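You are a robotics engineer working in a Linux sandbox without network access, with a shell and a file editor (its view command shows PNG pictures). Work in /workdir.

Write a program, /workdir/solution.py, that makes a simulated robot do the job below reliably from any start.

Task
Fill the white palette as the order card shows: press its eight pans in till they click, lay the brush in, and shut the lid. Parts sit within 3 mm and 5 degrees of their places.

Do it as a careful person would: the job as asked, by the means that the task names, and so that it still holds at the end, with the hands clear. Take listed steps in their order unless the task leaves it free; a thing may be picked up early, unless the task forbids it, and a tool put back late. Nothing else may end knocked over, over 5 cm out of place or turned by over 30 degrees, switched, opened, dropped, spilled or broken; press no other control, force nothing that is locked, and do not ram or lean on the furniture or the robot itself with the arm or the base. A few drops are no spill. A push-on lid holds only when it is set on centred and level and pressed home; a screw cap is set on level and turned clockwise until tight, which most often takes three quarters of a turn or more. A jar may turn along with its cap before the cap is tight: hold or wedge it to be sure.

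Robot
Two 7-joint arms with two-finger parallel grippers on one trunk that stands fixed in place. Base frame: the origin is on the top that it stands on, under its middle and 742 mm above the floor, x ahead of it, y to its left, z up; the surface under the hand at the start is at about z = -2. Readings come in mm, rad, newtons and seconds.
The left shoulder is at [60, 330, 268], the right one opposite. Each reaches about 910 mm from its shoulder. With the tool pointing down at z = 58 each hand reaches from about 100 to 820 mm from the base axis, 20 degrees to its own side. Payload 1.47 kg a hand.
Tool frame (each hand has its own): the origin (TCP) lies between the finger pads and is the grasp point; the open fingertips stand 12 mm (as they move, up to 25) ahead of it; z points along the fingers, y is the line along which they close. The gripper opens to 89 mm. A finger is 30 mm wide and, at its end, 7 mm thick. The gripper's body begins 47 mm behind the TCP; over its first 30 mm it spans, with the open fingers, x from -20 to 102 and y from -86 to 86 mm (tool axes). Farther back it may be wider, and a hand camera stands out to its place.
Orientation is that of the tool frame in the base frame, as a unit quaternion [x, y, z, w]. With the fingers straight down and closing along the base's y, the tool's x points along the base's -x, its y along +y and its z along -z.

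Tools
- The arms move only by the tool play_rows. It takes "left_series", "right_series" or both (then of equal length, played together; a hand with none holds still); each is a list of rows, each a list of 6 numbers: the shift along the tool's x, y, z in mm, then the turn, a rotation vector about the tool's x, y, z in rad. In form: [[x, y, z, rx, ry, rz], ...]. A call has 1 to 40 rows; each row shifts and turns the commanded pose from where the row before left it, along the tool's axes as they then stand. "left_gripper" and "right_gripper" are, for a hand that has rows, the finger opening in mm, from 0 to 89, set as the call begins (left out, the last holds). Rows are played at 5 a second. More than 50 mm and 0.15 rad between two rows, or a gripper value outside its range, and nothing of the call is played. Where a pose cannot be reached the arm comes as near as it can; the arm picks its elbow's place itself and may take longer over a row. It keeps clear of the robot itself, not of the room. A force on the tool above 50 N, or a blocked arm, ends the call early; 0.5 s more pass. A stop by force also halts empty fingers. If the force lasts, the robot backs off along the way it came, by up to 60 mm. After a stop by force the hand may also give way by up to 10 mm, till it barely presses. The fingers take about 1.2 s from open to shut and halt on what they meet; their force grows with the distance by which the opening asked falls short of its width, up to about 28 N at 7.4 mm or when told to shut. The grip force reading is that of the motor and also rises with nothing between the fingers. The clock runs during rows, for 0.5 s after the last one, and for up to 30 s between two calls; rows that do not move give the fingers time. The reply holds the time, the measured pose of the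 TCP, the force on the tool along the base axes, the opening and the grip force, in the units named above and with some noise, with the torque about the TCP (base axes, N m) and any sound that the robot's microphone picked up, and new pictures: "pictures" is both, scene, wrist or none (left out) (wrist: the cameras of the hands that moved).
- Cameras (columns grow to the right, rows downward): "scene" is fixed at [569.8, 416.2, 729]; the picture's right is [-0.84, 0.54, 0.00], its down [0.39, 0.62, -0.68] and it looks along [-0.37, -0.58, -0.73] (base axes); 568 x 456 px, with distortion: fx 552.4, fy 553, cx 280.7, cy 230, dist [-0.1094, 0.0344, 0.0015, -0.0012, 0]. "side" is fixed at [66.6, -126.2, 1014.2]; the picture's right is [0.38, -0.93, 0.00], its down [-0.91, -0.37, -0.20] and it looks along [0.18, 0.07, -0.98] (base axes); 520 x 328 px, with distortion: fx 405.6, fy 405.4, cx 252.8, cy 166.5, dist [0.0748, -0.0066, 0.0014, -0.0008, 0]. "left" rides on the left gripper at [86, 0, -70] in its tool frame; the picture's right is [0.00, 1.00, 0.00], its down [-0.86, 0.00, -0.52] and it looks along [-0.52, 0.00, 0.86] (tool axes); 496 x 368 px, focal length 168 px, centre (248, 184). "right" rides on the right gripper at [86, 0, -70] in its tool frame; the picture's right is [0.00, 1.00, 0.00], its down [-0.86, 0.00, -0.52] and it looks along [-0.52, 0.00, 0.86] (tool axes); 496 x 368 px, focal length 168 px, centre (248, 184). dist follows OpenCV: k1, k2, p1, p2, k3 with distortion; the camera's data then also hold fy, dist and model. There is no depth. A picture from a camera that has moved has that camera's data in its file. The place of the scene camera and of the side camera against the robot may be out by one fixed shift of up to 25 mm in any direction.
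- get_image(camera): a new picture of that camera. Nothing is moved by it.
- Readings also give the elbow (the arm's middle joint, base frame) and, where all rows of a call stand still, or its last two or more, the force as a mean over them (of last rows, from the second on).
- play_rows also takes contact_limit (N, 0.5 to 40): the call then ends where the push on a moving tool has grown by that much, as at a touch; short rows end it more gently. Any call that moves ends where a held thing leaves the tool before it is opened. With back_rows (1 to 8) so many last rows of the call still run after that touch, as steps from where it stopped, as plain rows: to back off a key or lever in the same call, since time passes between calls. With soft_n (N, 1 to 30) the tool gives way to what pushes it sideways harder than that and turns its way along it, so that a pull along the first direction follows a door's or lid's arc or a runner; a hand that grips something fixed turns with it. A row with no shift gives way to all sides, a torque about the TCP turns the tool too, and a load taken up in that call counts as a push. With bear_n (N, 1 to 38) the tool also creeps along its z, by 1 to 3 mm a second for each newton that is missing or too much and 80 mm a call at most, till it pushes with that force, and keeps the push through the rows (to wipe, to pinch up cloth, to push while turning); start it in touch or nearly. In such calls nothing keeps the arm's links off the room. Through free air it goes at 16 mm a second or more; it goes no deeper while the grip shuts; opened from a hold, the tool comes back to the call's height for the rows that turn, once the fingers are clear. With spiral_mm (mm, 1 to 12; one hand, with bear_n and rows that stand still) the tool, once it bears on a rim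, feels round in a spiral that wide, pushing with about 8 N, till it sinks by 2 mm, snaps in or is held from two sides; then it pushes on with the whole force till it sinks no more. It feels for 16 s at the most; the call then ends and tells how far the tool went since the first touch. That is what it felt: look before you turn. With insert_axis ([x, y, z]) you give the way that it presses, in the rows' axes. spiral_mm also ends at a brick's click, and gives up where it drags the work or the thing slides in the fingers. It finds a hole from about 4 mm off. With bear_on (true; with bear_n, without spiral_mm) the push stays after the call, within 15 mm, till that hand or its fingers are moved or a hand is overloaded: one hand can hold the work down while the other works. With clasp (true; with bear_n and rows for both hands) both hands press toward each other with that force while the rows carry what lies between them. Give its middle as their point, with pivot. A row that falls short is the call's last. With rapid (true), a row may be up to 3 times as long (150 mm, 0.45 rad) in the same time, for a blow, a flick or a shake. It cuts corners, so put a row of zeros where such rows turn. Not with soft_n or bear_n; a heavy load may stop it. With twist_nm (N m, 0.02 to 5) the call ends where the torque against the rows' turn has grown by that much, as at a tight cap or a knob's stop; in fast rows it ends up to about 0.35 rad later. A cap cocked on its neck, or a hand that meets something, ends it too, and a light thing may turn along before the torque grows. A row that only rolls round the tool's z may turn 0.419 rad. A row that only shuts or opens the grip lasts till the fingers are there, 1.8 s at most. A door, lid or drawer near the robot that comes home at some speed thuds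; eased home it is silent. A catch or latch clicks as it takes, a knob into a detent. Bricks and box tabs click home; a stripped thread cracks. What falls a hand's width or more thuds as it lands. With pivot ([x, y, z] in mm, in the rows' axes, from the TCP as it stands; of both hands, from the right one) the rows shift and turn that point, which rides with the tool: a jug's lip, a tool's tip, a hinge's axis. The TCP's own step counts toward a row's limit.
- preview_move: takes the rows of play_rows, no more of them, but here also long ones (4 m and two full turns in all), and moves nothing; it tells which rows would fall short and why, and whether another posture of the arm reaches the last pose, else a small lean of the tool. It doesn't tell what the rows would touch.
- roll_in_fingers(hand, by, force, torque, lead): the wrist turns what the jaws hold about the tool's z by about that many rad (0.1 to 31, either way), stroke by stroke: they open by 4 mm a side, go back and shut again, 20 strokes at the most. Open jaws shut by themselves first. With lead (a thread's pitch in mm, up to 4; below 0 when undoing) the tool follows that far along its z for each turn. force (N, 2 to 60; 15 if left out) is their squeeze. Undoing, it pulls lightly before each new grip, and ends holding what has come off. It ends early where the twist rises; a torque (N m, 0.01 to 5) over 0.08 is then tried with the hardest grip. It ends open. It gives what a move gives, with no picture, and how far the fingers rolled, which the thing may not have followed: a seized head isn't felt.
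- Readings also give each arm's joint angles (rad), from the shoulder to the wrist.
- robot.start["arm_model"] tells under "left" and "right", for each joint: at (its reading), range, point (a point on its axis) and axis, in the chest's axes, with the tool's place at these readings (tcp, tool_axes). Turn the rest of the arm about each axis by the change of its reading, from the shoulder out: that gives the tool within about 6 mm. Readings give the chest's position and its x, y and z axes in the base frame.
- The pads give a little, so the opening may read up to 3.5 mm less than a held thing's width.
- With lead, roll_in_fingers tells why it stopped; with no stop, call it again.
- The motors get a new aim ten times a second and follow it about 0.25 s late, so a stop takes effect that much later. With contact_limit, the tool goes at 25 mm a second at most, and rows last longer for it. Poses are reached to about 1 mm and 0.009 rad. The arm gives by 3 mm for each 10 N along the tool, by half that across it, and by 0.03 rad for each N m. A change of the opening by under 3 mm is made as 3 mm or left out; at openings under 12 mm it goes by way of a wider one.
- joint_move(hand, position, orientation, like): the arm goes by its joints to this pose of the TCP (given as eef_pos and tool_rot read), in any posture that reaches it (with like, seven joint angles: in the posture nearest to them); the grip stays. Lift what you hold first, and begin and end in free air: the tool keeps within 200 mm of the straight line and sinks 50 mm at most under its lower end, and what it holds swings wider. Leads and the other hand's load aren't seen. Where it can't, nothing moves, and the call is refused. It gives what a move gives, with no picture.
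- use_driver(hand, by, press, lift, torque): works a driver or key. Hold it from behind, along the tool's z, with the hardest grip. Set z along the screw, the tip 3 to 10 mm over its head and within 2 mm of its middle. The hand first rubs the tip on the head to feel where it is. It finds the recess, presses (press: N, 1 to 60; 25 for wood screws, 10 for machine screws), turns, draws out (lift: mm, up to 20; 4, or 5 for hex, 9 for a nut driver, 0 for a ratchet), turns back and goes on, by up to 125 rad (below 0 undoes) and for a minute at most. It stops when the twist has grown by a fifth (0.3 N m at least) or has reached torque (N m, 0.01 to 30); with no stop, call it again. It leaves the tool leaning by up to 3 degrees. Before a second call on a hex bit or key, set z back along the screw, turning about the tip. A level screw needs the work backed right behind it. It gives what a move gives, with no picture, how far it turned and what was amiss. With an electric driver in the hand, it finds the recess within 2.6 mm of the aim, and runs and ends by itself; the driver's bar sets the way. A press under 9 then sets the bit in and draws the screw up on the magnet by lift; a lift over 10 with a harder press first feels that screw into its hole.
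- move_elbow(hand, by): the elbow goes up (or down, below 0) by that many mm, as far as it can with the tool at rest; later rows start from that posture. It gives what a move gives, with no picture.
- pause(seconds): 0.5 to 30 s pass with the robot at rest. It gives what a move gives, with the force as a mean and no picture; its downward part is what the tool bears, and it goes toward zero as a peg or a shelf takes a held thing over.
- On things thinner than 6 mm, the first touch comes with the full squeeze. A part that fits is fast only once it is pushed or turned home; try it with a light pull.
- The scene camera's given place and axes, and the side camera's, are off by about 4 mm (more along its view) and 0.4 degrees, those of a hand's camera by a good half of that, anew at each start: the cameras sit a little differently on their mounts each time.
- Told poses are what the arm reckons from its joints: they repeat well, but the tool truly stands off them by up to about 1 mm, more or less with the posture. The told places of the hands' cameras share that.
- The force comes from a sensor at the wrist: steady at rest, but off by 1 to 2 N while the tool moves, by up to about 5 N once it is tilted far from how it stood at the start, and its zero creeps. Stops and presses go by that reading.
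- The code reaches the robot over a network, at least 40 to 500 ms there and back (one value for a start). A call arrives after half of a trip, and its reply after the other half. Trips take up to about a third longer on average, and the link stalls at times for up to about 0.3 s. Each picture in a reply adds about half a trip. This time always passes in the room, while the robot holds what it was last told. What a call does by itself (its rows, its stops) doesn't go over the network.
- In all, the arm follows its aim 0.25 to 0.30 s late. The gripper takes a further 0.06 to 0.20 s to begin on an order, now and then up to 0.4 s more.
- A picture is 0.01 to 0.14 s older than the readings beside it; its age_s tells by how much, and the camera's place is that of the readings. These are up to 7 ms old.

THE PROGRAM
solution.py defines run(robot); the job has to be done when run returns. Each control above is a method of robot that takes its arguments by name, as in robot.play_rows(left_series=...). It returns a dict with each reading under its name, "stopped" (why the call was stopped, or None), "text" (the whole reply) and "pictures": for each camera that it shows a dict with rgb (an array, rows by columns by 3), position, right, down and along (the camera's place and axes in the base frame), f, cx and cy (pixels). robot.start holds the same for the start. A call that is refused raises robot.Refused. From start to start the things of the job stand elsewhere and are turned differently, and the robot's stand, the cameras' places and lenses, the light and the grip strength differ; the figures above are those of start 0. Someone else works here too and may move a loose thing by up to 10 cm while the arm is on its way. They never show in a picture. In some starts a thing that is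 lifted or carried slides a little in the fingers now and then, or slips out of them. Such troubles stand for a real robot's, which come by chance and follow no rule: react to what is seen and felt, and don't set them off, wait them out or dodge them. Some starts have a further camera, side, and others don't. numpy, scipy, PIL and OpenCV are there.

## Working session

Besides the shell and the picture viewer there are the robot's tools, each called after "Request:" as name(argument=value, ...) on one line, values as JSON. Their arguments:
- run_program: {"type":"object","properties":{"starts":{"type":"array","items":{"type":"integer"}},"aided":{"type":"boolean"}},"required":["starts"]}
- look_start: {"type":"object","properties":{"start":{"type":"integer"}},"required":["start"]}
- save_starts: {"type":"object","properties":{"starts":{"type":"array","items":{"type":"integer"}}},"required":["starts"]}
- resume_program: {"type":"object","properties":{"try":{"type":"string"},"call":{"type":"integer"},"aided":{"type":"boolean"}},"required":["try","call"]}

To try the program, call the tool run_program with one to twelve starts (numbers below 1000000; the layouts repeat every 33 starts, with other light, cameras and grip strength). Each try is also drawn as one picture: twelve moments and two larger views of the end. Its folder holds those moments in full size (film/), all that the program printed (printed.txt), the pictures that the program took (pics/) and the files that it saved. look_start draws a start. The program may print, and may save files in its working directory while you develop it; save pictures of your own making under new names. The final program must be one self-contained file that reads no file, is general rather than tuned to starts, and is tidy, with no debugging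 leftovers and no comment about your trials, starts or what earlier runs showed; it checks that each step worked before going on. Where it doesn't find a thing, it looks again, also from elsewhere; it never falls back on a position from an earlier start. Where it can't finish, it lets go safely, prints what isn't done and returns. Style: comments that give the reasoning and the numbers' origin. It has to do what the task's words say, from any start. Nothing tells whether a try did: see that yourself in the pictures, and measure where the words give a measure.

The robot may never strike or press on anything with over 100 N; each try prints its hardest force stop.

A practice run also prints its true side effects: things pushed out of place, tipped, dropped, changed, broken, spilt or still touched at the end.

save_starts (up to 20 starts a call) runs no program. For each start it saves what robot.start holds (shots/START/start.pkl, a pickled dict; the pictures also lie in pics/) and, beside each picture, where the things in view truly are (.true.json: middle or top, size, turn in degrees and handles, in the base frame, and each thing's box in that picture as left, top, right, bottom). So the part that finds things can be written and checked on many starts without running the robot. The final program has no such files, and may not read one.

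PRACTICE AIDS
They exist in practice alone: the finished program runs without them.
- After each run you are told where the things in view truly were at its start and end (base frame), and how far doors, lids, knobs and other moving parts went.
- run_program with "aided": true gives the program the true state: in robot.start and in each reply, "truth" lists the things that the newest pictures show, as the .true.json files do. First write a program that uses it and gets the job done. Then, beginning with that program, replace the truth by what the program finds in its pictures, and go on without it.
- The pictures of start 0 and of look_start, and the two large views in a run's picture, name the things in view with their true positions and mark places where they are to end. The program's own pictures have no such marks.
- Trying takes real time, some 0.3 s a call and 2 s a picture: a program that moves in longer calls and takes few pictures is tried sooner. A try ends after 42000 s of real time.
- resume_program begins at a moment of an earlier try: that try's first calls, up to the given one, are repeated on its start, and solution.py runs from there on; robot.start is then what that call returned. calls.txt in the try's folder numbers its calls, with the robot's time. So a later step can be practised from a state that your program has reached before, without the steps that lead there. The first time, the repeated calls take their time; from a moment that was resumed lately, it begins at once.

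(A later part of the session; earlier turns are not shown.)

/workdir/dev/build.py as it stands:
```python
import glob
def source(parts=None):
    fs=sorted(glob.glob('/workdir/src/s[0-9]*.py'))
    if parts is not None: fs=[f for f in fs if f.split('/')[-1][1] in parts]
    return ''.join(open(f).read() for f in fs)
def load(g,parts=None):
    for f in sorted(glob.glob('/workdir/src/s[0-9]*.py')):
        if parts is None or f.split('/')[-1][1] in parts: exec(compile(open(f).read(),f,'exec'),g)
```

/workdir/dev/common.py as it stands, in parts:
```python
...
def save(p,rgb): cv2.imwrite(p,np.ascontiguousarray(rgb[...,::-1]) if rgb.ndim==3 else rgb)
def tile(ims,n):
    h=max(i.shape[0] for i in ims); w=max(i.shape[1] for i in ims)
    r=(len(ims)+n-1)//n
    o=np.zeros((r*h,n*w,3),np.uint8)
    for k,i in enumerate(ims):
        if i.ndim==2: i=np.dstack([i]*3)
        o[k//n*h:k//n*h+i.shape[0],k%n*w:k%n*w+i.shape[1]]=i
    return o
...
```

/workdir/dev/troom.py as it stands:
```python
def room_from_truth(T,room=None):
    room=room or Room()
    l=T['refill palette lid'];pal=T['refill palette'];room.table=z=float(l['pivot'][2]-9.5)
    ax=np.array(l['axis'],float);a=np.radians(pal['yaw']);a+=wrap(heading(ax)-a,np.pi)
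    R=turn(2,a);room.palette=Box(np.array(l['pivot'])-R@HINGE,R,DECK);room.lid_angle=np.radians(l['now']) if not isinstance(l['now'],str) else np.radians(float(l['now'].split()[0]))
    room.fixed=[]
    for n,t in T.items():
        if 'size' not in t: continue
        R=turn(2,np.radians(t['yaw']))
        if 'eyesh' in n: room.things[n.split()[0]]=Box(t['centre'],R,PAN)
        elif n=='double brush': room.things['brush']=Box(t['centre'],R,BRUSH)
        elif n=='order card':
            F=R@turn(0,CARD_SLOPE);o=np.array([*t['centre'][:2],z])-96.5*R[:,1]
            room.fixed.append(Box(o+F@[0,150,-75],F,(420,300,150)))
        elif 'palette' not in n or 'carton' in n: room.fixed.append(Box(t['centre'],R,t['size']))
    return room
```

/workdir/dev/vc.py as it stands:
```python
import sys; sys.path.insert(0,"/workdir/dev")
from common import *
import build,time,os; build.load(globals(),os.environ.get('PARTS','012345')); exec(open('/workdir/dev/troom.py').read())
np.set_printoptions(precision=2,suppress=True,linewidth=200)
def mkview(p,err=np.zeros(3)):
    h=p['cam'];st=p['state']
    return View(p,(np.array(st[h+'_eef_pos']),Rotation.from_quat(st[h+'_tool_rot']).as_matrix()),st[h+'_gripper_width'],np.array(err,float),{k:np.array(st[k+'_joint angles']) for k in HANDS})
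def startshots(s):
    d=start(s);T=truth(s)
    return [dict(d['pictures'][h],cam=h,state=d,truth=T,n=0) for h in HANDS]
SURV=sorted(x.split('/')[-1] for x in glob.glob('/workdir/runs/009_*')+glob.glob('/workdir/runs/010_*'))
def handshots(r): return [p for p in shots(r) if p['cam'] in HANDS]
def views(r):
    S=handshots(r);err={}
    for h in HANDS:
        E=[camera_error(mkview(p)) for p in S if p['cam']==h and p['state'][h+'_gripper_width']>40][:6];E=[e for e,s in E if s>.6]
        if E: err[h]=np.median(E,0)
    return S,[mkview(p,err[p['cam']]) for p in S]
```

View /workdir/start0/pics/000_scene.png

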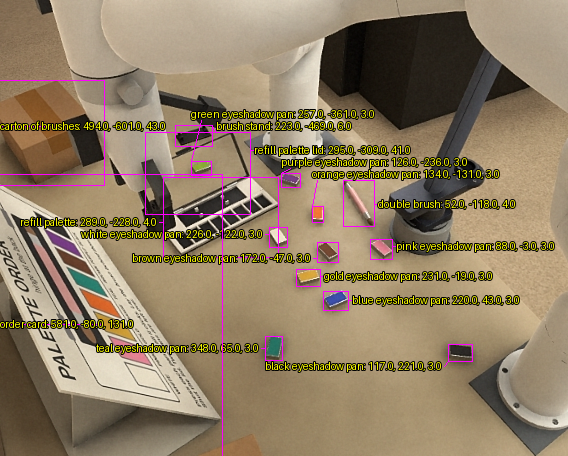

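View /workdir/tmp/m0.png

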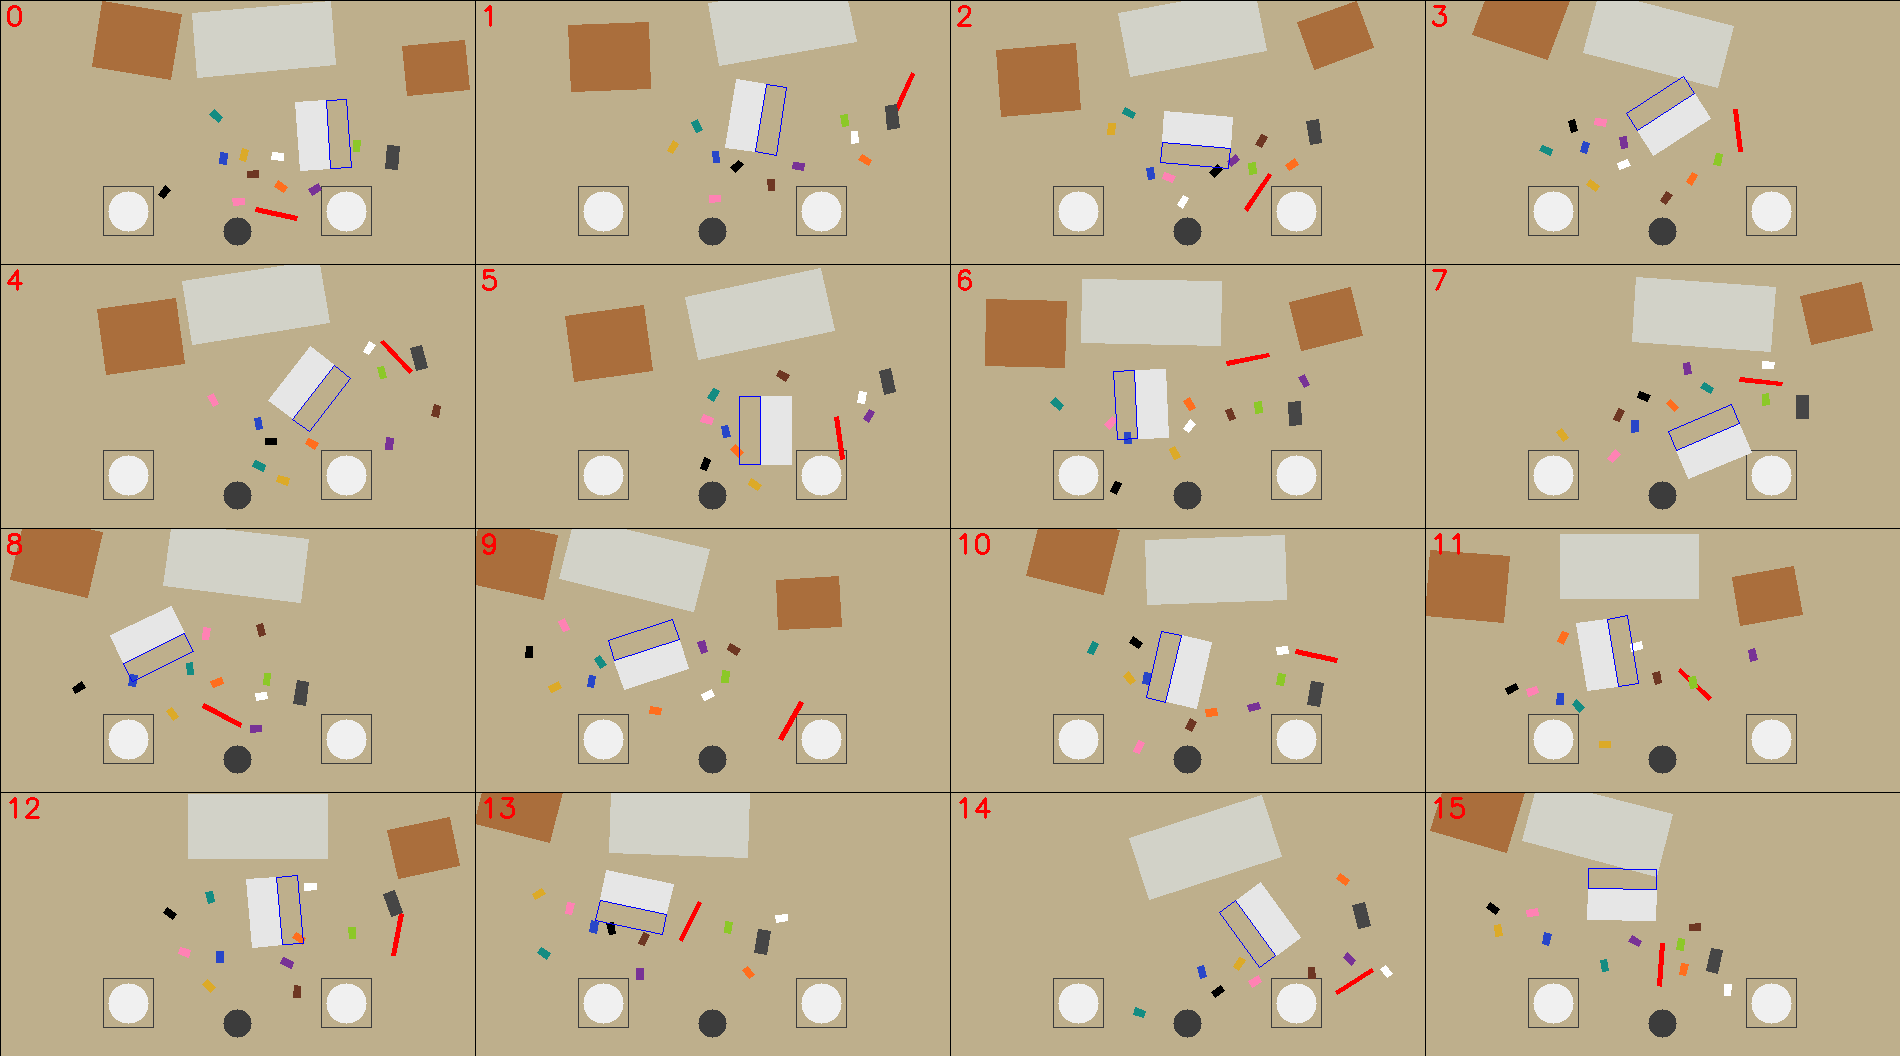

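View /workdir/tmp/m1.png

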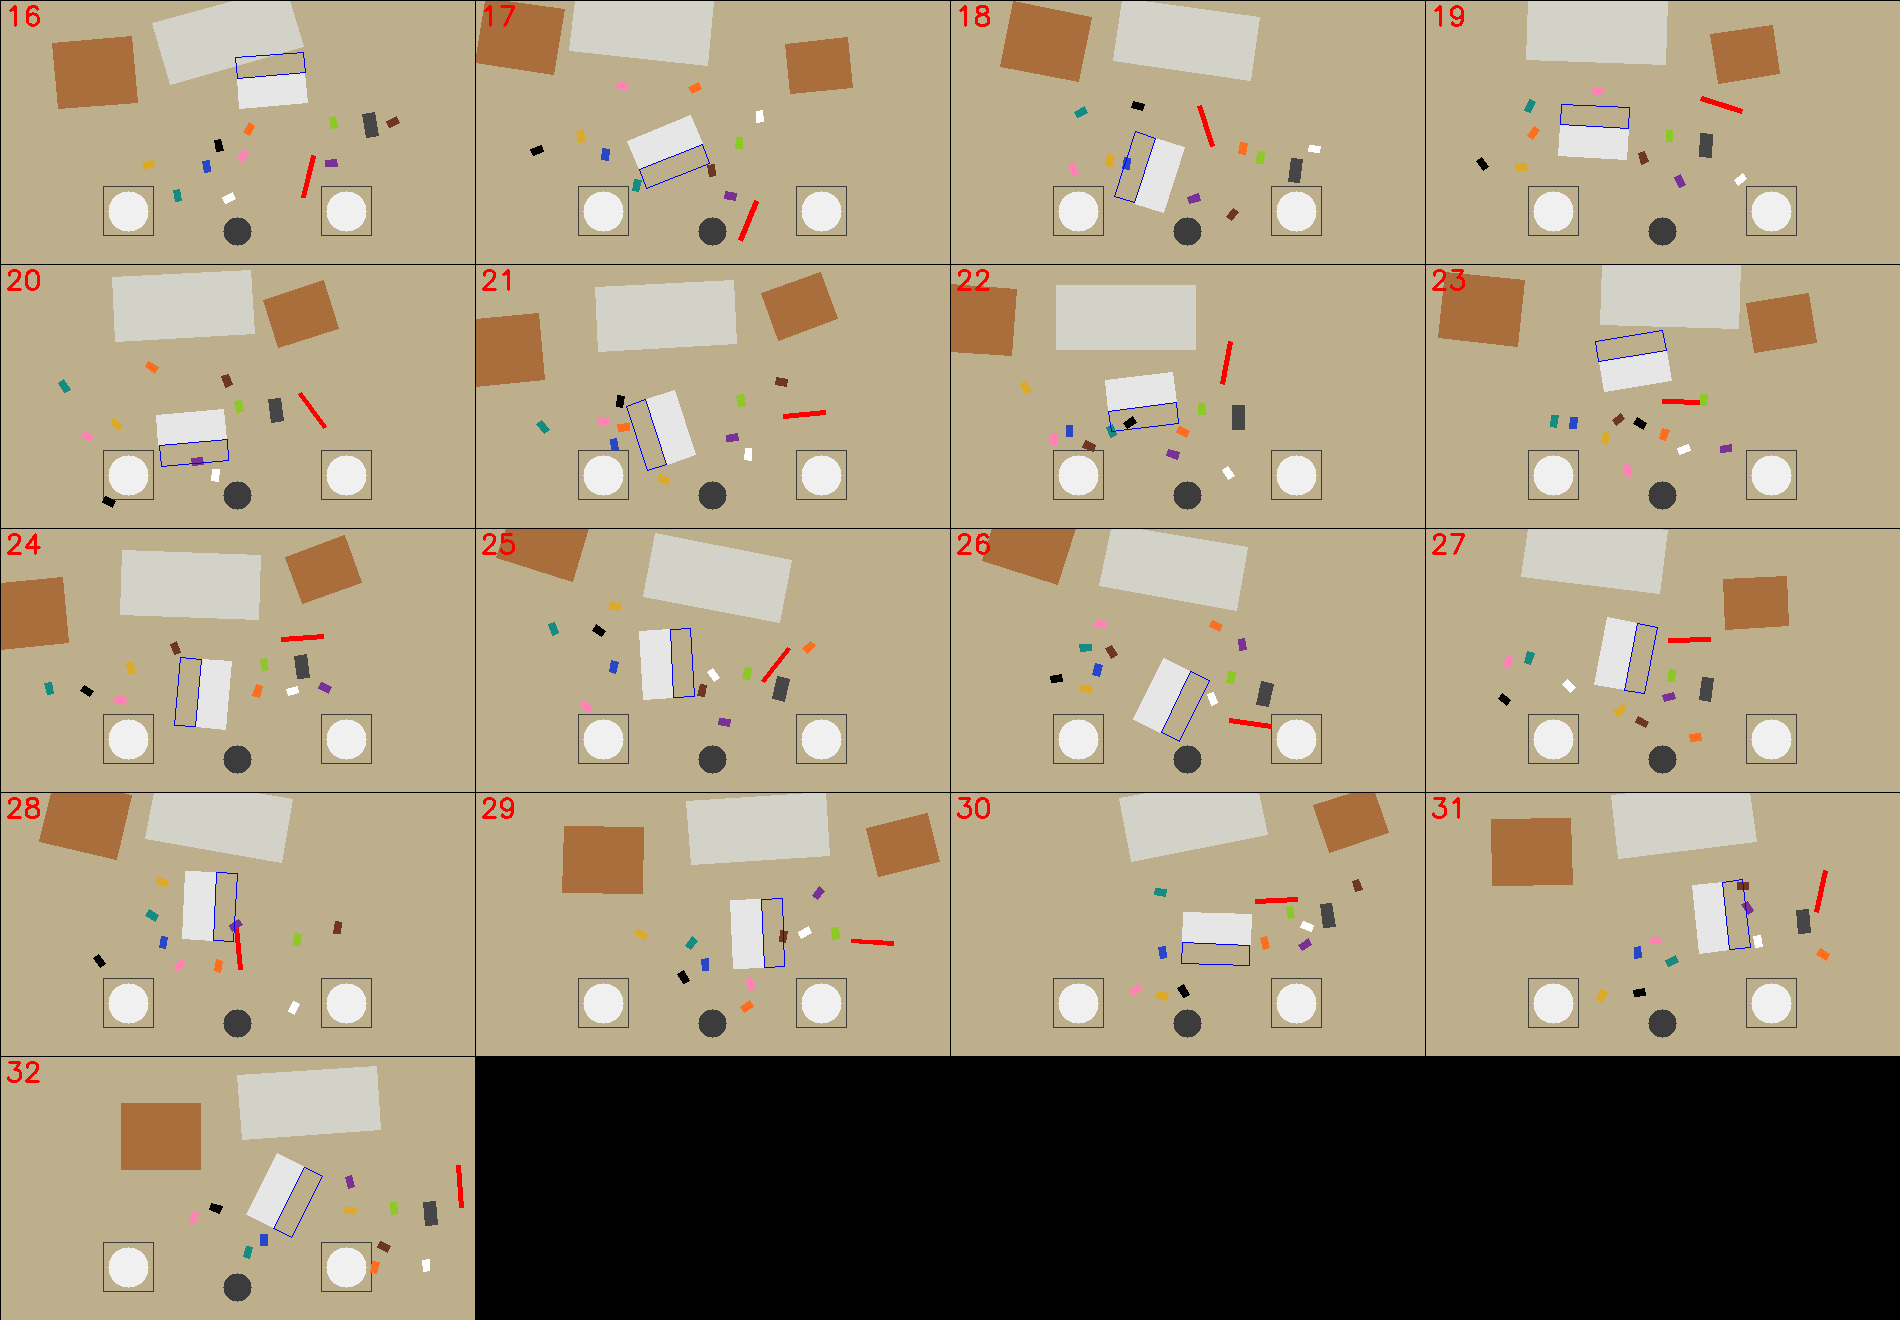

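View /workdir/tmp/a.png

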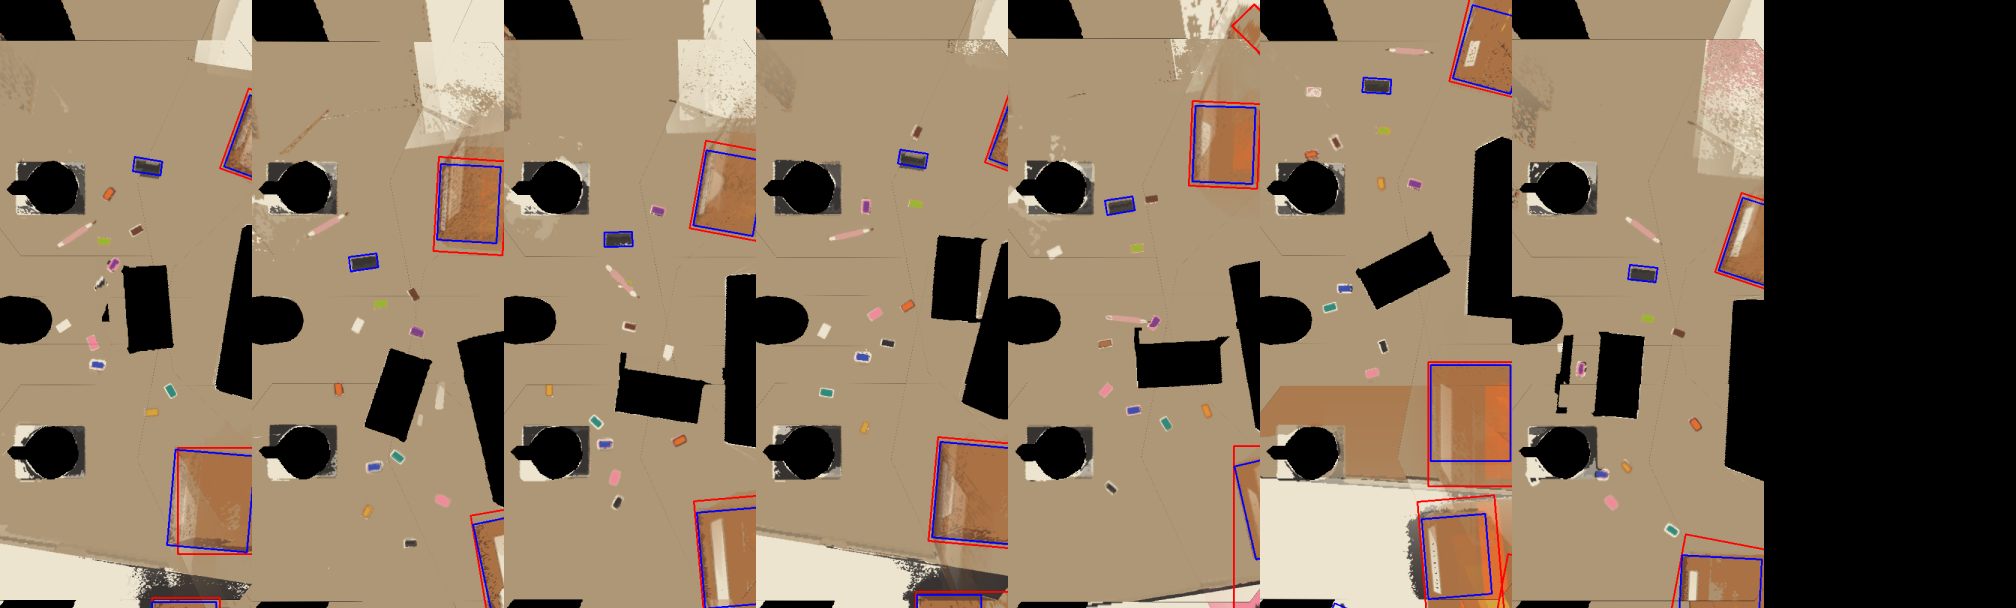

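```bash
cd /workdir; cat > tmp/v.py <<'E'
exec(open('/workdir/dev/vc.py').read())
ims=[]
for r in ('010_start127','010_start131','010_start152'):
    S=handshots(r); print(r,[(p['cam'][0],p['n']) for p in S])
    ims+=[p['rgb'] for p in S if p['n']>0][1:4]+[[p['rgb'] for p in S if p['n']>0][-4]]
save('/workdir/tmp/b.png',tile(ims,4))
E
python tmp/v.py
```

```text
010_start127 [('r', 0), ('l', 0), ('r', 6), ('r', 8), ('r', 10), ('r', 12), ('r', 14), ('l', 18), ('l', 20), ('l', 22), ('l', 24), ('l', 26)]
010_start131 [('r', 0), ('l', 0), ('l', 4), ('l', 6), ('l', 8), ('l', 10), ('l', 12), ('r', 16), ('r', 18), ('r', 20), ('r', 22), ('r', 24)]
010_start152 [('r', 0), ('l', 0), ('r', 4), ('r', 6), ('r', 8), ('r', 10), ('r', 12), ('l', 16), ('l', 18), ('l', 20), ('l', 22), ('l', 24)]
```

View /workdir/tmp/b.png

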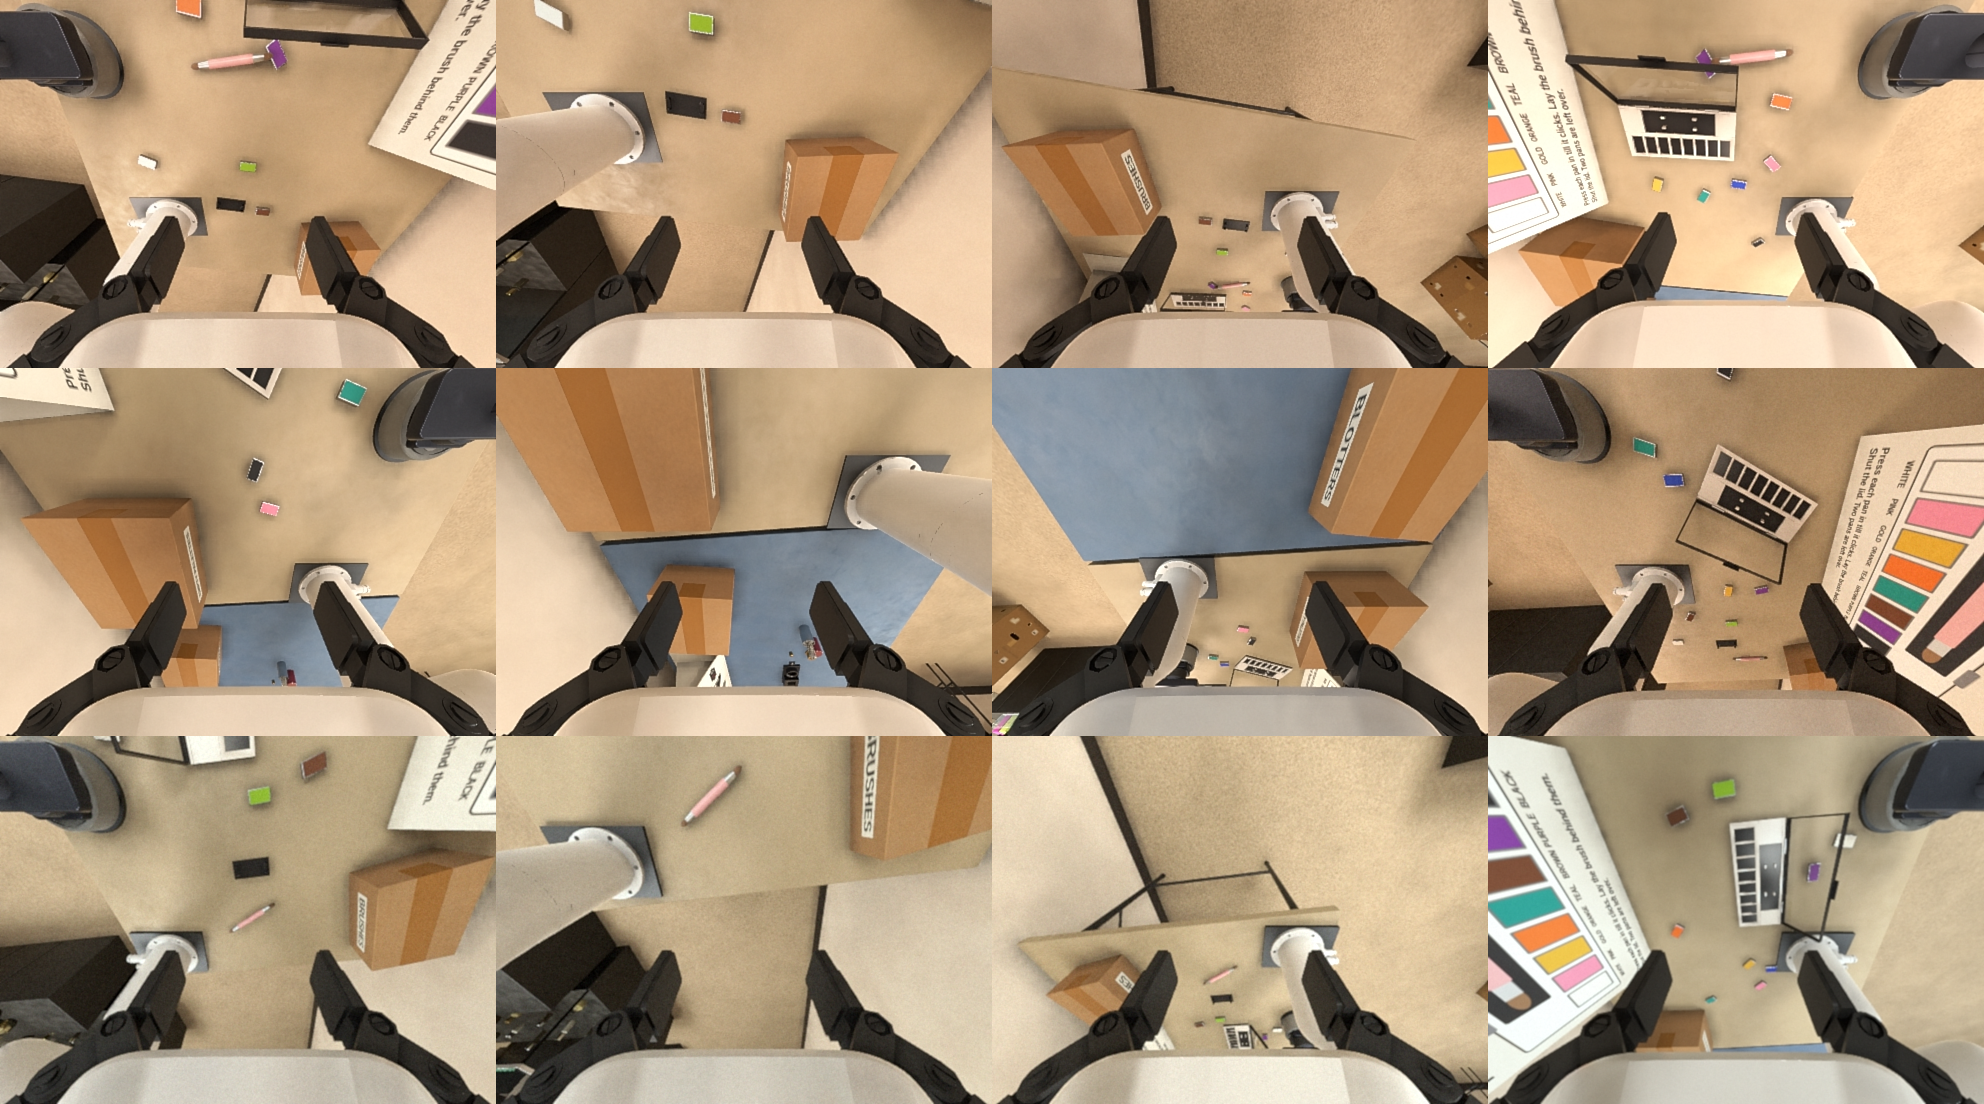

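```bash
cd /workdir; for r in 004 005 006 007 008; do echo "== $r"; sed -n '/^def run/,$p' runs/${r}_start0/solution.py | cut -c1-190 | head -48; done 2>/dev/null | head -190; cat dev/xbase.py | cut -c1-170 | head -45
```

```text
== 004
def run(robot):
    x=X(robot)
    pal=x.T['refill palette']; c=np.array(pal['centre']); a=np.radians(pal['yaw']); z0=pal['foot_top_z'][0]
    u=np.array([np.cos(a),np.sin(a),0]); v=np.array([-u[1],u[0],0]); Z=np.array([0,0,1.]); c[2]=z0
    t=time.time()
    jm(x,'left',[250,600,300],down(0))
    h='right'
    jm(x,h,c+Z*190,down(a-np.pi/2)); x.pic(h)
    x.go(h,c+Z*70+v*30); x.pic(h)
    x.go(h,c+Z*45+v*10); x.pic(h)
    x.go(h,c+Z*40-v*20,g=45,still=5); x.pic(h); x.pic('scene');x.pic('side')
    x.go(h,c+Z*40-v*20+u*50); x.pic(h)
    x.go(h,c+Z*130); jm(x,h,c+Z*130,down(a+np.pi)); x.go(h,c+Z*40-v*20); x.pic(h); x.pic('scene')
    x.go(h,c+Z*40-v*20-u*70); x.pic(h)
    x.go(h,c+Z*130)
    p=np.array([330,-80,z0+45.]); jm(x,h,p+Z*80,down(a+np.pi)); x.go(h,p)
    for g in(89,70,50,40,34,28,20,0):
        x.go(h,p-Z*12,g=g,still=8,show=False)
        x.go(h,p-Z*40,step=1.5,contact_limit=3)
        x.play(h,[[0]*6]*2)
        x.go(h,p,show=False); x.pic(h)
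    # the other hand looks at this one
    x.go(h,p+Z*80,g=45,still=5); x.go(h,[330,0,125]); 
    R=down(np.pi/2)@rot(1,-0.6)
    jm(x,'left',[330,190,170],R); x.pic('left')
    jm(x,h,[330,0,125],down(-np.pi/2)); x.pic('left')
    x.play(h,[[0]*6]*6,g=0); x.pic('left')
    print('real',time.time()-t)
    x.dump()
== 005
def run(robot):
    x=X(robot)
    pal=x.T['refill palette']; c=np.array(pal['centre']); a=np.radians(pal['yaw']); z0=pal['foot_top_z'][0]
    u=np.array([np.cos(a),np.sin(a),0]); v=np.array([-u[1],u[0],0]); Z=np.array([0,0,1.]); c[2]=z0
    jm(x,'left',[250,600,300],down(0))
    h='right'
    def near(y,ref): return (y-ref+np.pi/2)%np.pi-np.pi/2+ref
    def fine(p,R):
        for i in range(3): x.go(h,p,R,still=1)
    def pick(n):
        t=x.T[n+' eyeshadow pan']; p=np.array([*t['centre'][:2],z0]); R=down(near(np.radians(t['yaw']),.5))
        jm(x,h,p+Z*150,R); x.go(h,p+Z*55,R,g=46,still=3); r=x.pic(h); x.go(h,p+Z*30.4,R); x.go(h,p+Z*30.4,R,still=1);x.pic(h)
        x.play(h,[[0]*6],g=20,tag='grip'); x.pic(h); x.go(h,p+Z*130,R); x.pic(h)
        return r
    R=down(a+np.pi)
    r=pick('white'); print(list(r))
    w=c-84*u-22.5*v
    jm(x,h,w+Z*130,R); x.go(h,w+Z*43,R); fine(w+Z*43,R); x.pic(h)
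    x.go(h,w+Z*28,R,step=.7,contact_limit=4); x.pic(h)
    for i in range(9): x.play(h,[[0,0,1,0,0,0],[0]*6,[0]*6],tag='step')
    x.pic(h); x.play(h,[[0,0,-7,0,0,0]]); x.play(h,[[0]*6],g=42); x.go(h,w+Z*60,R); x.pic(h); print(x.T['white eyeshadow pan']);x.go(h,w+Z*130,R)
    pick('gold')
    w=c-36*u-22.5*v+u*1.5+v*1
    jm(x,h,w+Z*130,R); x.go(h,w+Z*43,R); fine(w+Z*43,R); x.pic(h)
    x.go(h,w+Z*28,R,step=.7,contact_limit=4); x.pic(h)
    x.play(h,[[0]*6]*5,bear_n=25,spiral_mm=3,tag='spiral'); x.pic(h)
    x.play(h,[[0]*6],g=42); x.go(h,w+Z*60,R); x.pic(h); print(x.T['gold eyeshadow pan'],x.T['refill palette']);x.go(h,w+Z*130,R)
    x.dump()
== 006
def run(robot):
    x=X(robot); h='right'; x.pic(h)
    pal=x.T['refill palette']; c=np.array(pal['centre']); a=np.radians(pal['yaw']); z0=pal['foot_top_z'][0]
    u=np.array([np.cos(a),np.sin(a),0]); v=np.array([-u[1],u[0],0]); Z=np.array([0,0,1.]); c[2]=z0
    R=down(a+np.pi)
    p0,R0=x.pose(h); cmd=np.zeros(3)
    for d in [[0,0,0]]*2+[[0,0,.2]]*3+[[0,0,1]]*4+[[0,0,-1]]*4+[[.3,0,0]]*3+[[0,0,5],[0,0,-5]]*3:
        x.upd(robot.play_rows(right_series=[[*d,0,0,0],[0]*6])); cmd+=d; p,R1=x.pose(h); print(d,(R0.T@(p-p0)-cmd).round(1),Rot.from_matrix(R0.T@R1).as_rotvec().round(3))
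    for n,g in(('white',24),('gold',0)):
        w=np.array([*x.T[n+' eyeshadow pan']['centre'][:2],z0])
        x.go(h,w+Z*48,R,g=g,still=5)
        x.go(h,w+Z*28,R,step=.7,contact_limit=4)
        for i in range(7): 
            r=x.play(h,[[0,0,1,0,0,0],[0,0,.8,0,0,0],[0]*6,[0]*6],tag='step')
        x.go(h,w+Z*75,R); x.pic(h); print(x.T[n+' eyeshadow pan'])
    # lid
    piv=c+47*v+Z*9.5
    R=down(a-np.pi/2+np.pi); R=down(a+np.pi)
    def at(ang,r=85,off=0):
        t=np.radians(ang); return piv+r*(-v*np.cos(t)+Z*np.sin(t))+off*(v*np.sin(t)+Z*np.cos(t))+Z*24
    x.go(h,c+Z*150,R); x.go(h,piv+v*110+Z*140,R); x.go(h,piv+v*110+Z*(45+24),R); x.pic(h)
    for dv,dz in((80,45),(65,58),(50,68),(35,76),(20,80),(5,80),(-10,80),(-25,75),(-40,65)):
        x.go(h,piv+v*dv+Z*(dz+24),R,step=5,contact_limit=10); x.pic(h); print(x.T['refill palette lid']['now'],x.T['refill palette']['centre'])
    x.dump()
== 007
def run(robot):
    x=X(robot); Z=np.array([0,0,1.]); log=[]
    jm(x,'left',[250,600,300],down(0)); h='right'
    def probe(tag,tgt):
        t=time.time();p0,R0=x.pose(h); d=np.array(tgt)-p0; L=np.linalg.norm(d)
        rows=x.rows(h,tgt,None,step=L/39.9)
        r=robot.preview_move(right_series=rows); m=re.search(r'\(row (\d+): (.*?); short by ([\d.]+)',r['text'])
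        if m:
            s=int(m[1])*L/len(rows)-float(m[3]); p=p0+d/L*s; print(tag,p.round(),m[2][-22:],m[3],round(time.time()-t,1)); log.append((tag,p,R0,x.last['right_joint angles'],x.last['left_joint
        else: print(tag,r['text'][:80])
    def quiet(p,R):
        q=ik(h,p,R); x.upd(robot.joint_move(hand=h,position=[*map(float,p)],orientation=Rot.from_matrix(R).as_quat().tolist(),like=q.tolist()))
    quiet([330,-100,250],down(2.2))
    for p,y in(([330,-100,200],.7),([330,-100,200],-.8),([280,150,200],-.8),([330,-100,200],.7),([280,-400,200],.7)):
        x.go(h,p,down(y),show=False); print(x.last['time'],x.last['right_joint angles'])
    for g in(89,44):
      for y in(0,np.pi/2,np.pi):
        quiet([260,0,160],down(y)); x.go(h,[260,0,50],g=g,still=3,show=False); probe(f'mast g{g} y{y:.1f}',[60,0,50])
        x.go(h,[230,230,50],show=False); probe(f'lbase g{g} y{y:.1f}',[60,330,50]); x.go(h,[260,0,160],show=False)
    for y in(0,np.pi/2):
        quiet([330,-500,160],down(y-.56)); x.go(h,[300,-480,50],show=False);probe(f'own y{y:.1f}',[60,-330,50]); x.go(h,[330,-500,160],show=False)
    pickle.dump(log,open('log.pkl','wb'))
    # brush
    t=x.T['double brush']; p=np.array([*t['centre'][:2],-2.]); R=down(np.radians(t['yaw'])-np.pi)
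    quiet([200,-120,200],down(0)); quiet([100,-118,140],down(0)); x.go(h,[110,-118,45],show=False); x.pic(h)
    x.go(h,[150,-118,150],show=False); quiet([150,-118,150],down(np.pi)); x.go(h,[135,-118,45],show=False); x.pic(h)
    x.dump()
== 008
def run(robot):
    x=X(robot); h='right'; x.pic(h)
    pal=x.T['refill palette']; c=np.array(pal['centre']); a=np.radians(pal['yaw']); z0=pal['foot_top_z'][0]
    u=np.array([np.cos(a),np.sin(a),0]); v=np.array([-u[1],u[0],0]); Z=np.array([0,0,1.]); c[2]=z0
    R=down(a+np.pi); piv=c+47*v+Z*9.5
    jm(x,'left',[340,-60,60],down(np.pi/2)@rot(1,-0.5)); x.pic('left')
    for dv,dz in((-55,52),(-68,38),(-78,25),(-84,16),(-86,12),(-86,9),(-86,0)):
        x.go(h,piv+v*dv+Z*(dz+24),R,step=2,contact_limit=3); x.pic('left'); print(x.T['refill palette lid'],x.T['refill palette']['centre']) if dz==0 else print(x.T['refill palette lid']['no
    for i in range(6): 
        r=x.play(h,[[0,0,1,0,0,0],[0,0,.8,0,0,0],[0]*6,[0]*6],tag='step')
    x.go(h,c+Z*75,R); x.pic(h); x.pic('left'); print(x.T['refill palette lid'])
    x.dump()
import numpy as np, cv2, pickle, time, os
from scipy.spatial.transform import Rotation as Rot
def down(yaw):
    # tool x points along heading yaw
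    c,s=np.cos(yaw),np.sin(yaw)
    return np.array([[c,s,0],[s,-c,0],[0,0,-1.]])
class X:
    def __init__(s,robot):
        s.r=robot; s.last=robot.start; s.T={}; s.n=0; s.shots=[]; s.upd(robot.start)
    def upd(s,r):
        if 'left_eef_pos' in r: s.last=r
        t=r.get('truth')
        if t:
            if isinstance(t,dict): t=t.get('things',[])
            for x in t: s.T[x['name']]=x
        return r
    def pose(s,h): return np.array(s.last[h+'_eef_pos']),Rot.from_quat(s.last[h+'_tool_rot']).as_matrix()
    def rows(s,h,p,R,step=45,rstep=.14):
        p0,R0=s.pose(h)
        if R is None: R=R0
        p=np.array(p,float); rv=Rot.from_matrix(R0.T@R).as_rotvec()
        n=int(max(1,np.ceil(np.linalg.norm(p-p0)/step),np.ceil(np.linalg.norm(rv)/rstep)))
        return [[*map(float,(R0@Rot.from_rotvec(rv*i/n).as_matrix()).T@(p-p0)/n),*map(float,rv/n)] for i in range(n)]
    def go(s,h,p,R=None,g=None,step=45,still=0,show=True,**k):
        rows=s.rows(h,p,R,step)+[[0]*6]*still
        if g is not None: k[h+'_gripper']=g
        for i in range(0,len(rows),40):
            r=s.upd(s.r.play_rows(**{h+'_series':rows[i:i+40]},**k))
            if r['stopped']: break
        if show: s.show(h,r,'go %s'%np.round(p,1))
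        return r
    def play(s,h,rows,g=None,tag='',**k):
        if g is not None: k[h+'_gripper']=g
        r=s.upd(s.r.play_rows(**{h+'_series':rows},**k)); s.show(h,r,tag); return r
    def show(s,h,r,tag):
        known=('time','left joints','right joints','left_','right_','chest','truth')
        extra=[l for l in r['text'].split('\n') if not l.startswith(known)]
        print(tag,'t',r['time'],r[h+'_eef_pos'],'F',r[h+'_ft_force'],'w',r[h+'_gripper_width'],r[h+'_grip_force'],[e[:260] if not e.startswith('stopped') else e[:75] for 
    def pic(s,c):
        r=s.upd(s.r.get_image(camera=c)); p=dict(r['pictures'][c]); p['cam']=c
        p['state']={k:v for k,v in s.last.items() if k.startswith(('left_','right_'))}; p['truth']=dict(s.T)
        s.shots.append(p); return r
    def dump(s): pickle.dump(s.shots,open('shots.pkl','wb'))
```

```bash
cd /workdir; cat > tmp/v.py <<'E'
exec(open('/workdir/dev/vc.py').read())
S=handshots('005');print([(i,p['state']['right_eef_pos'][2],p['state']['right_gripper_width']) for i,p in enumerate(S)])
ims=[cv2.resize(S[i]['rgb'][170:260,198:298],None,fx=4.5,fy=4.5,interpolation=cv2.INTER_CUBIC) for i in (2,4,5,7,10,12,13,14)]
save('/workdir/tmp/b.png',tile(ims,4))
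E
python tmp/v.py; grep -n "spiral" runs/005_start0/printed.txt | cut -c1-600
```

```text
[(0, 52.8, 46.5), (1, 29.1, 46.5), (2, 29.1, 34.1), (3, 127.8, 34.1), (4, 40.7, 34.1), (5, 36.7, 34.1), (6, 36.0, 34.1), (7, 58.7, 41.9), (8, 53.0, 45.9), (9, 28.3, 45.9), (10, 28.5, 34.1), (11, 128.4, 34.1), (12, 40.9, 34.1), (13, 37.3, 34.1), (14, 33.6, 34.1), (15, 56.8, 41.9)]
46:spiral t 80.7 [325.8, -202.0, 33.6] F [-3.8, 1.4, 5.4] w 34.1 27.8 ['the right tool went since the first touch: [3.2, 1.6, -0.2]']
```

View /workdir/tmp/b.png

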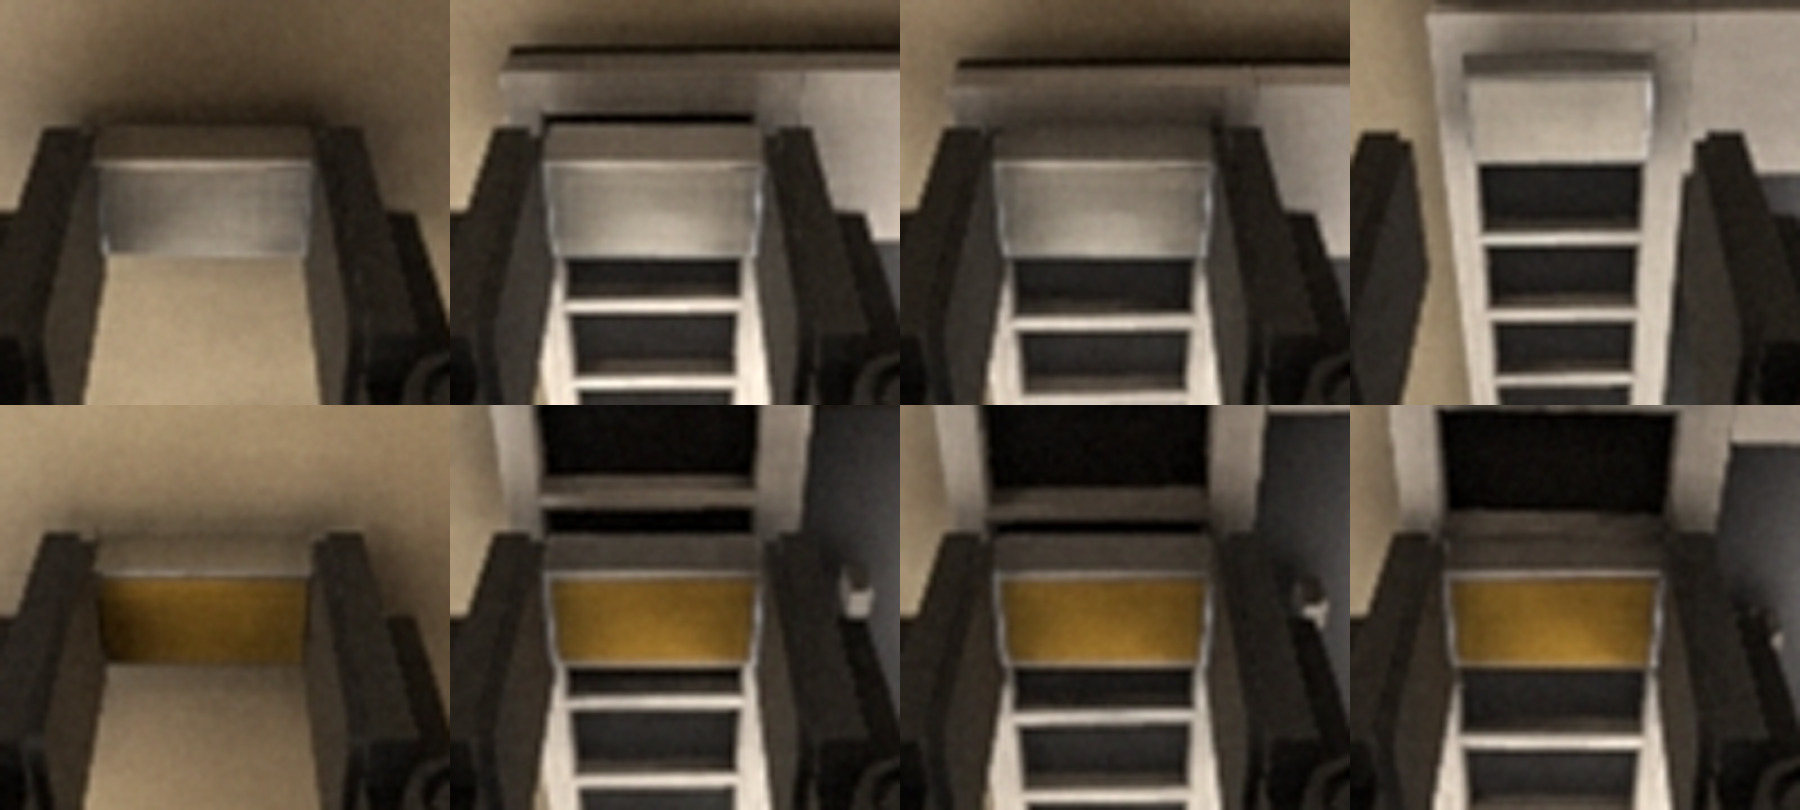

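```bash
cd /workdir; sed -n '10,28p;42,46p' runs/005_start0/printed.txt | cut -c1-150; sed -n '24,48p' runs/006_start0/printed.txt | cut -c1-150
```

```text
['stopped', 'text', 'taken', 'truth', 'pictures']
jm [ 371.2 -199.7  128. ] t 16.1 [371.8, -199.8, 128.0] F [0.1, 0.1, 0.1] w 34.1 27.5 []
    want [ 0.4  -0.29  0.    2.66  0.    0.78  0.33] got [0.401, -0.291, -0.007, 2.651, -0.002, 0.784, 0.33]
go [ 371.2 -199.7   41. ] t 17.2 [370.8, -199.9, 41.3] F [0.2, 0.0, -0.2] w 34.1 28.0 []
go [ 371.2 -199.7   41. ] t 18.4 [371.1, -199.1, 40.9] F [0.1, 0.1, -0.1] w 34.1 28.1 []
go [ 371.2 -199.7   41. ] t 19.6 [370.9, -199.3, 40.8] F [0.2, 0.0, -0.1] w 34.1 28.1 []
go [ 371.2 -199.7   41. ] t 20.7 [371.9, -200.5, 40.7] F [0.3, 0.0, -0.1] w 34.1 27.8 []
go [ 371.2 -199.7   26. ] t 23.5 [371.9, -200.2, 36.7] F [0.1, 0.1, 0.4] w 34.1 28.3 ['stopped in row 8 (right hand): the force on the tool changed by
step t 25.3 [371.9, -200.2, 36.7] F [-1.1, -0.5, 2.9] w 34.1 28.3 []
step t 26.7 [372.0, -200.2, 36.7] F [-2.2, -0.8, 5.7] w 34.1 27.9 []
step t 28.0 [372.0, -200.2, 36.7] F [-3.1, -1.2, 8.0] w 34.1 27.7 []
step t 29.4 [372.0, -200.2, 36.6] F [-4.5, -2.0, 11.2] w 34.1 28.6 []
step t 30.8 [372.1, -200.1, 36.6] F [-5.6, -2.9, 13.8] w 34.1 28.0 []
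step t 32.1 [372.1, -200.0, 36.5] F [-6.6, -2.9, 16.7] w 34.1 27.7 []
step t 33.5 [372.2, -200.0, 36.5] F [-7.7, -2.9, 19.3] w 34.1 28.7 []
step t 34.9 [372.2, -199.9, 36.3] F [-8.0, -2.0, 20.6] w 34.1 27.6 []
step t 36.3 [372.3, -199.9, 36.0] F [-7.3, -2.0, 20.2] w 34.1 27.6 []
 t 37.7 [372.4, -199.9, 35.9] F [0.0, 2.1, 2.3] w 34.1 28.1 []
 t 38.8 [371.6, -200.8, 34.7] F [0.2, 0.1, 0.0] w 41.9 0.1 []
go [ 321.9 -204.1   41. ] t 56.4 [322.2, -204.2, 41.0] F [0.5, 0.1, -0.1] w 34.1 27.9 []
go [ 321.9 -204.1   41. ] t 58.3 [321.9, -204.5, 41.1] F [0.5, -0.2, -0.2] w 34.1 28.2 []
go [ 321.9 -204.1   41. ] t 59.5 [322.2, -204.0, 40.9] F [0.4, 0.0, -0.1] w 34.1 28.1 []
go [ 321.9 -204.1   26. ] t 62.5 [322.5, -204.3, 37.3] F [0.7, -0.3, 0.4] w 34.1 28.3 ['stopped in row 9 (right hand): the force on the tool changed b
spiral t 80.7 [325.8, -202.0, 33.6] F [-3.8, 1.4, 5.4] w 34.1 27.8 ['the right tool went since the first touch: [3.2, 1.6, -0.2]']
go [ 373. -199.   26.] t 117.9 [373.6, -198.4, 39.0] F [0.4, -0.2, 0.5] w 23.9 0.2 ['stopped in row 14 (right hand): the force on the tool changed by 
step t 119.5 [373.9, -198.3, 38.9] F [-1.1, -0.8, 5.4] w 23.9 0.1 []
step t 121.0 [373.9, -198.1, 38.8] F [-1.0, -2.1, 7.6] w 23.9 0.7 []
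step t 122.6 [374.0, -198.1, 38.7] F [-2.1, -1.4, 12.0] w 24.5 1.5 []
step t 124.2 [374.3, -197.9, 38.7] F [-5.8, -1.1, 18.0] w 24.5 1.1 []
step t 125.8 [374.5, -197.5, 38.5] F [-6.2, -2.7, 22.4] w 25.1 3.0 []
step t 127.9 [375.5, -197.5, 37.8] F [-6.2, -1.9, 23.8] w 20.5 1.0 ['heard: snap']
step t 129.5 [375.8, -197.4, 37.7] F [-7.6, -2.2, 27.1] w 20.5 2.1 []
go [ 373. -199.   73.] t 130.5 [369.9, -200.7, 61.8] F [0.6, 0.1, -0.1] w 23.9 0.1 ['stopped in row 1 (right hand): the held thing left the tool; the 
{'name': 'white eyeshadow pan', 'centre': [374.0, -199.0, 7.0], 'size': [20.0, 34.0, 10.0], 'yaw': 4.0, 'tilt': 0, 'foot_top_z': [2.0, 12.0]}
go [ 326. -202.   46.] t 133.1 [326.1, -202.1, 45.9] F [0.5, 0.0, 0.0] w 0.0 22.0 []
go [ 326. -202.   26.] t 136.5 [325.9, -201.8, 38.2] F [0.4, 0.0, 0.1] w 0.0 23.1 ['stopped in row 13 (right hand): the force on the tool changed by a
step t 138.0 [326.2, -201.6, 38.1] F [-1.7, -0.8, 5.7] w 0.0 22.1 []
step t 139.6 [326.4, -201.5, 38.1] F [-2.6, -1.1, 8.5] w 0.0 22.2 []
step t 141.2 [326.6, -201.4, 38.1] F [-4.1, -0.2, 13.4] w 0.0 21.7 []
step t 142.8 [326.8, -201.3, 38.0] F [-6.2, -1.2, 19.0] w 0.0 22.2 []
step t 144.3 [327.1, -201.1, 37.8] F [-8.5, -2.1, 24.6] w 0.0 21.7 []
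step t 145.9 [326.9, -201.3, 36.8] F [-7.1, -4.5, 24.9] w 0.0 21.8 ['heard: snap']
step t 147.5 [327.2, -201.2, 36.8] F [-10.4, -3.6, 30.7] w 0.0 21.7 []
go [ 326. -202.   73.] t 148.4 [324.4, -203.1, 61.5] F [0.2, 0.2, -0.1] w 0.0 22.5 []
{'name': 'gold eyeshadow pan', 'centre': [328.0, -201.0, 7.0], 'size': [20.0, 34.0, 10.0], 'yaw': 3.0, 'tilt': 0, 'foot_top_z': [2.0, 12.0]}
go [ 290. -227.  148.] t 150.2 [290.6, -226.8, 148.2] F [0.5, -0.1, -0.3] w 0.0 22.4 []
go [ 298.2 -383.8  147.5] t 151.7 [297.2, -384.0, 148.8] F [0.4, -0.3, -0.2] w 0.0 22.5 []
go [ 298.2 -383.8   76.5] t 152.9 [298.3, -383.9, 76.1] F [0.7, -0.2, -0.4] w 0.0 22.8 []
go [ 296.6 -353.8   76.5] t 155.4 [297.0, -353.8, 77.2] F [0.9, -1.5, 0.8] w 0.0 22.5 []
```

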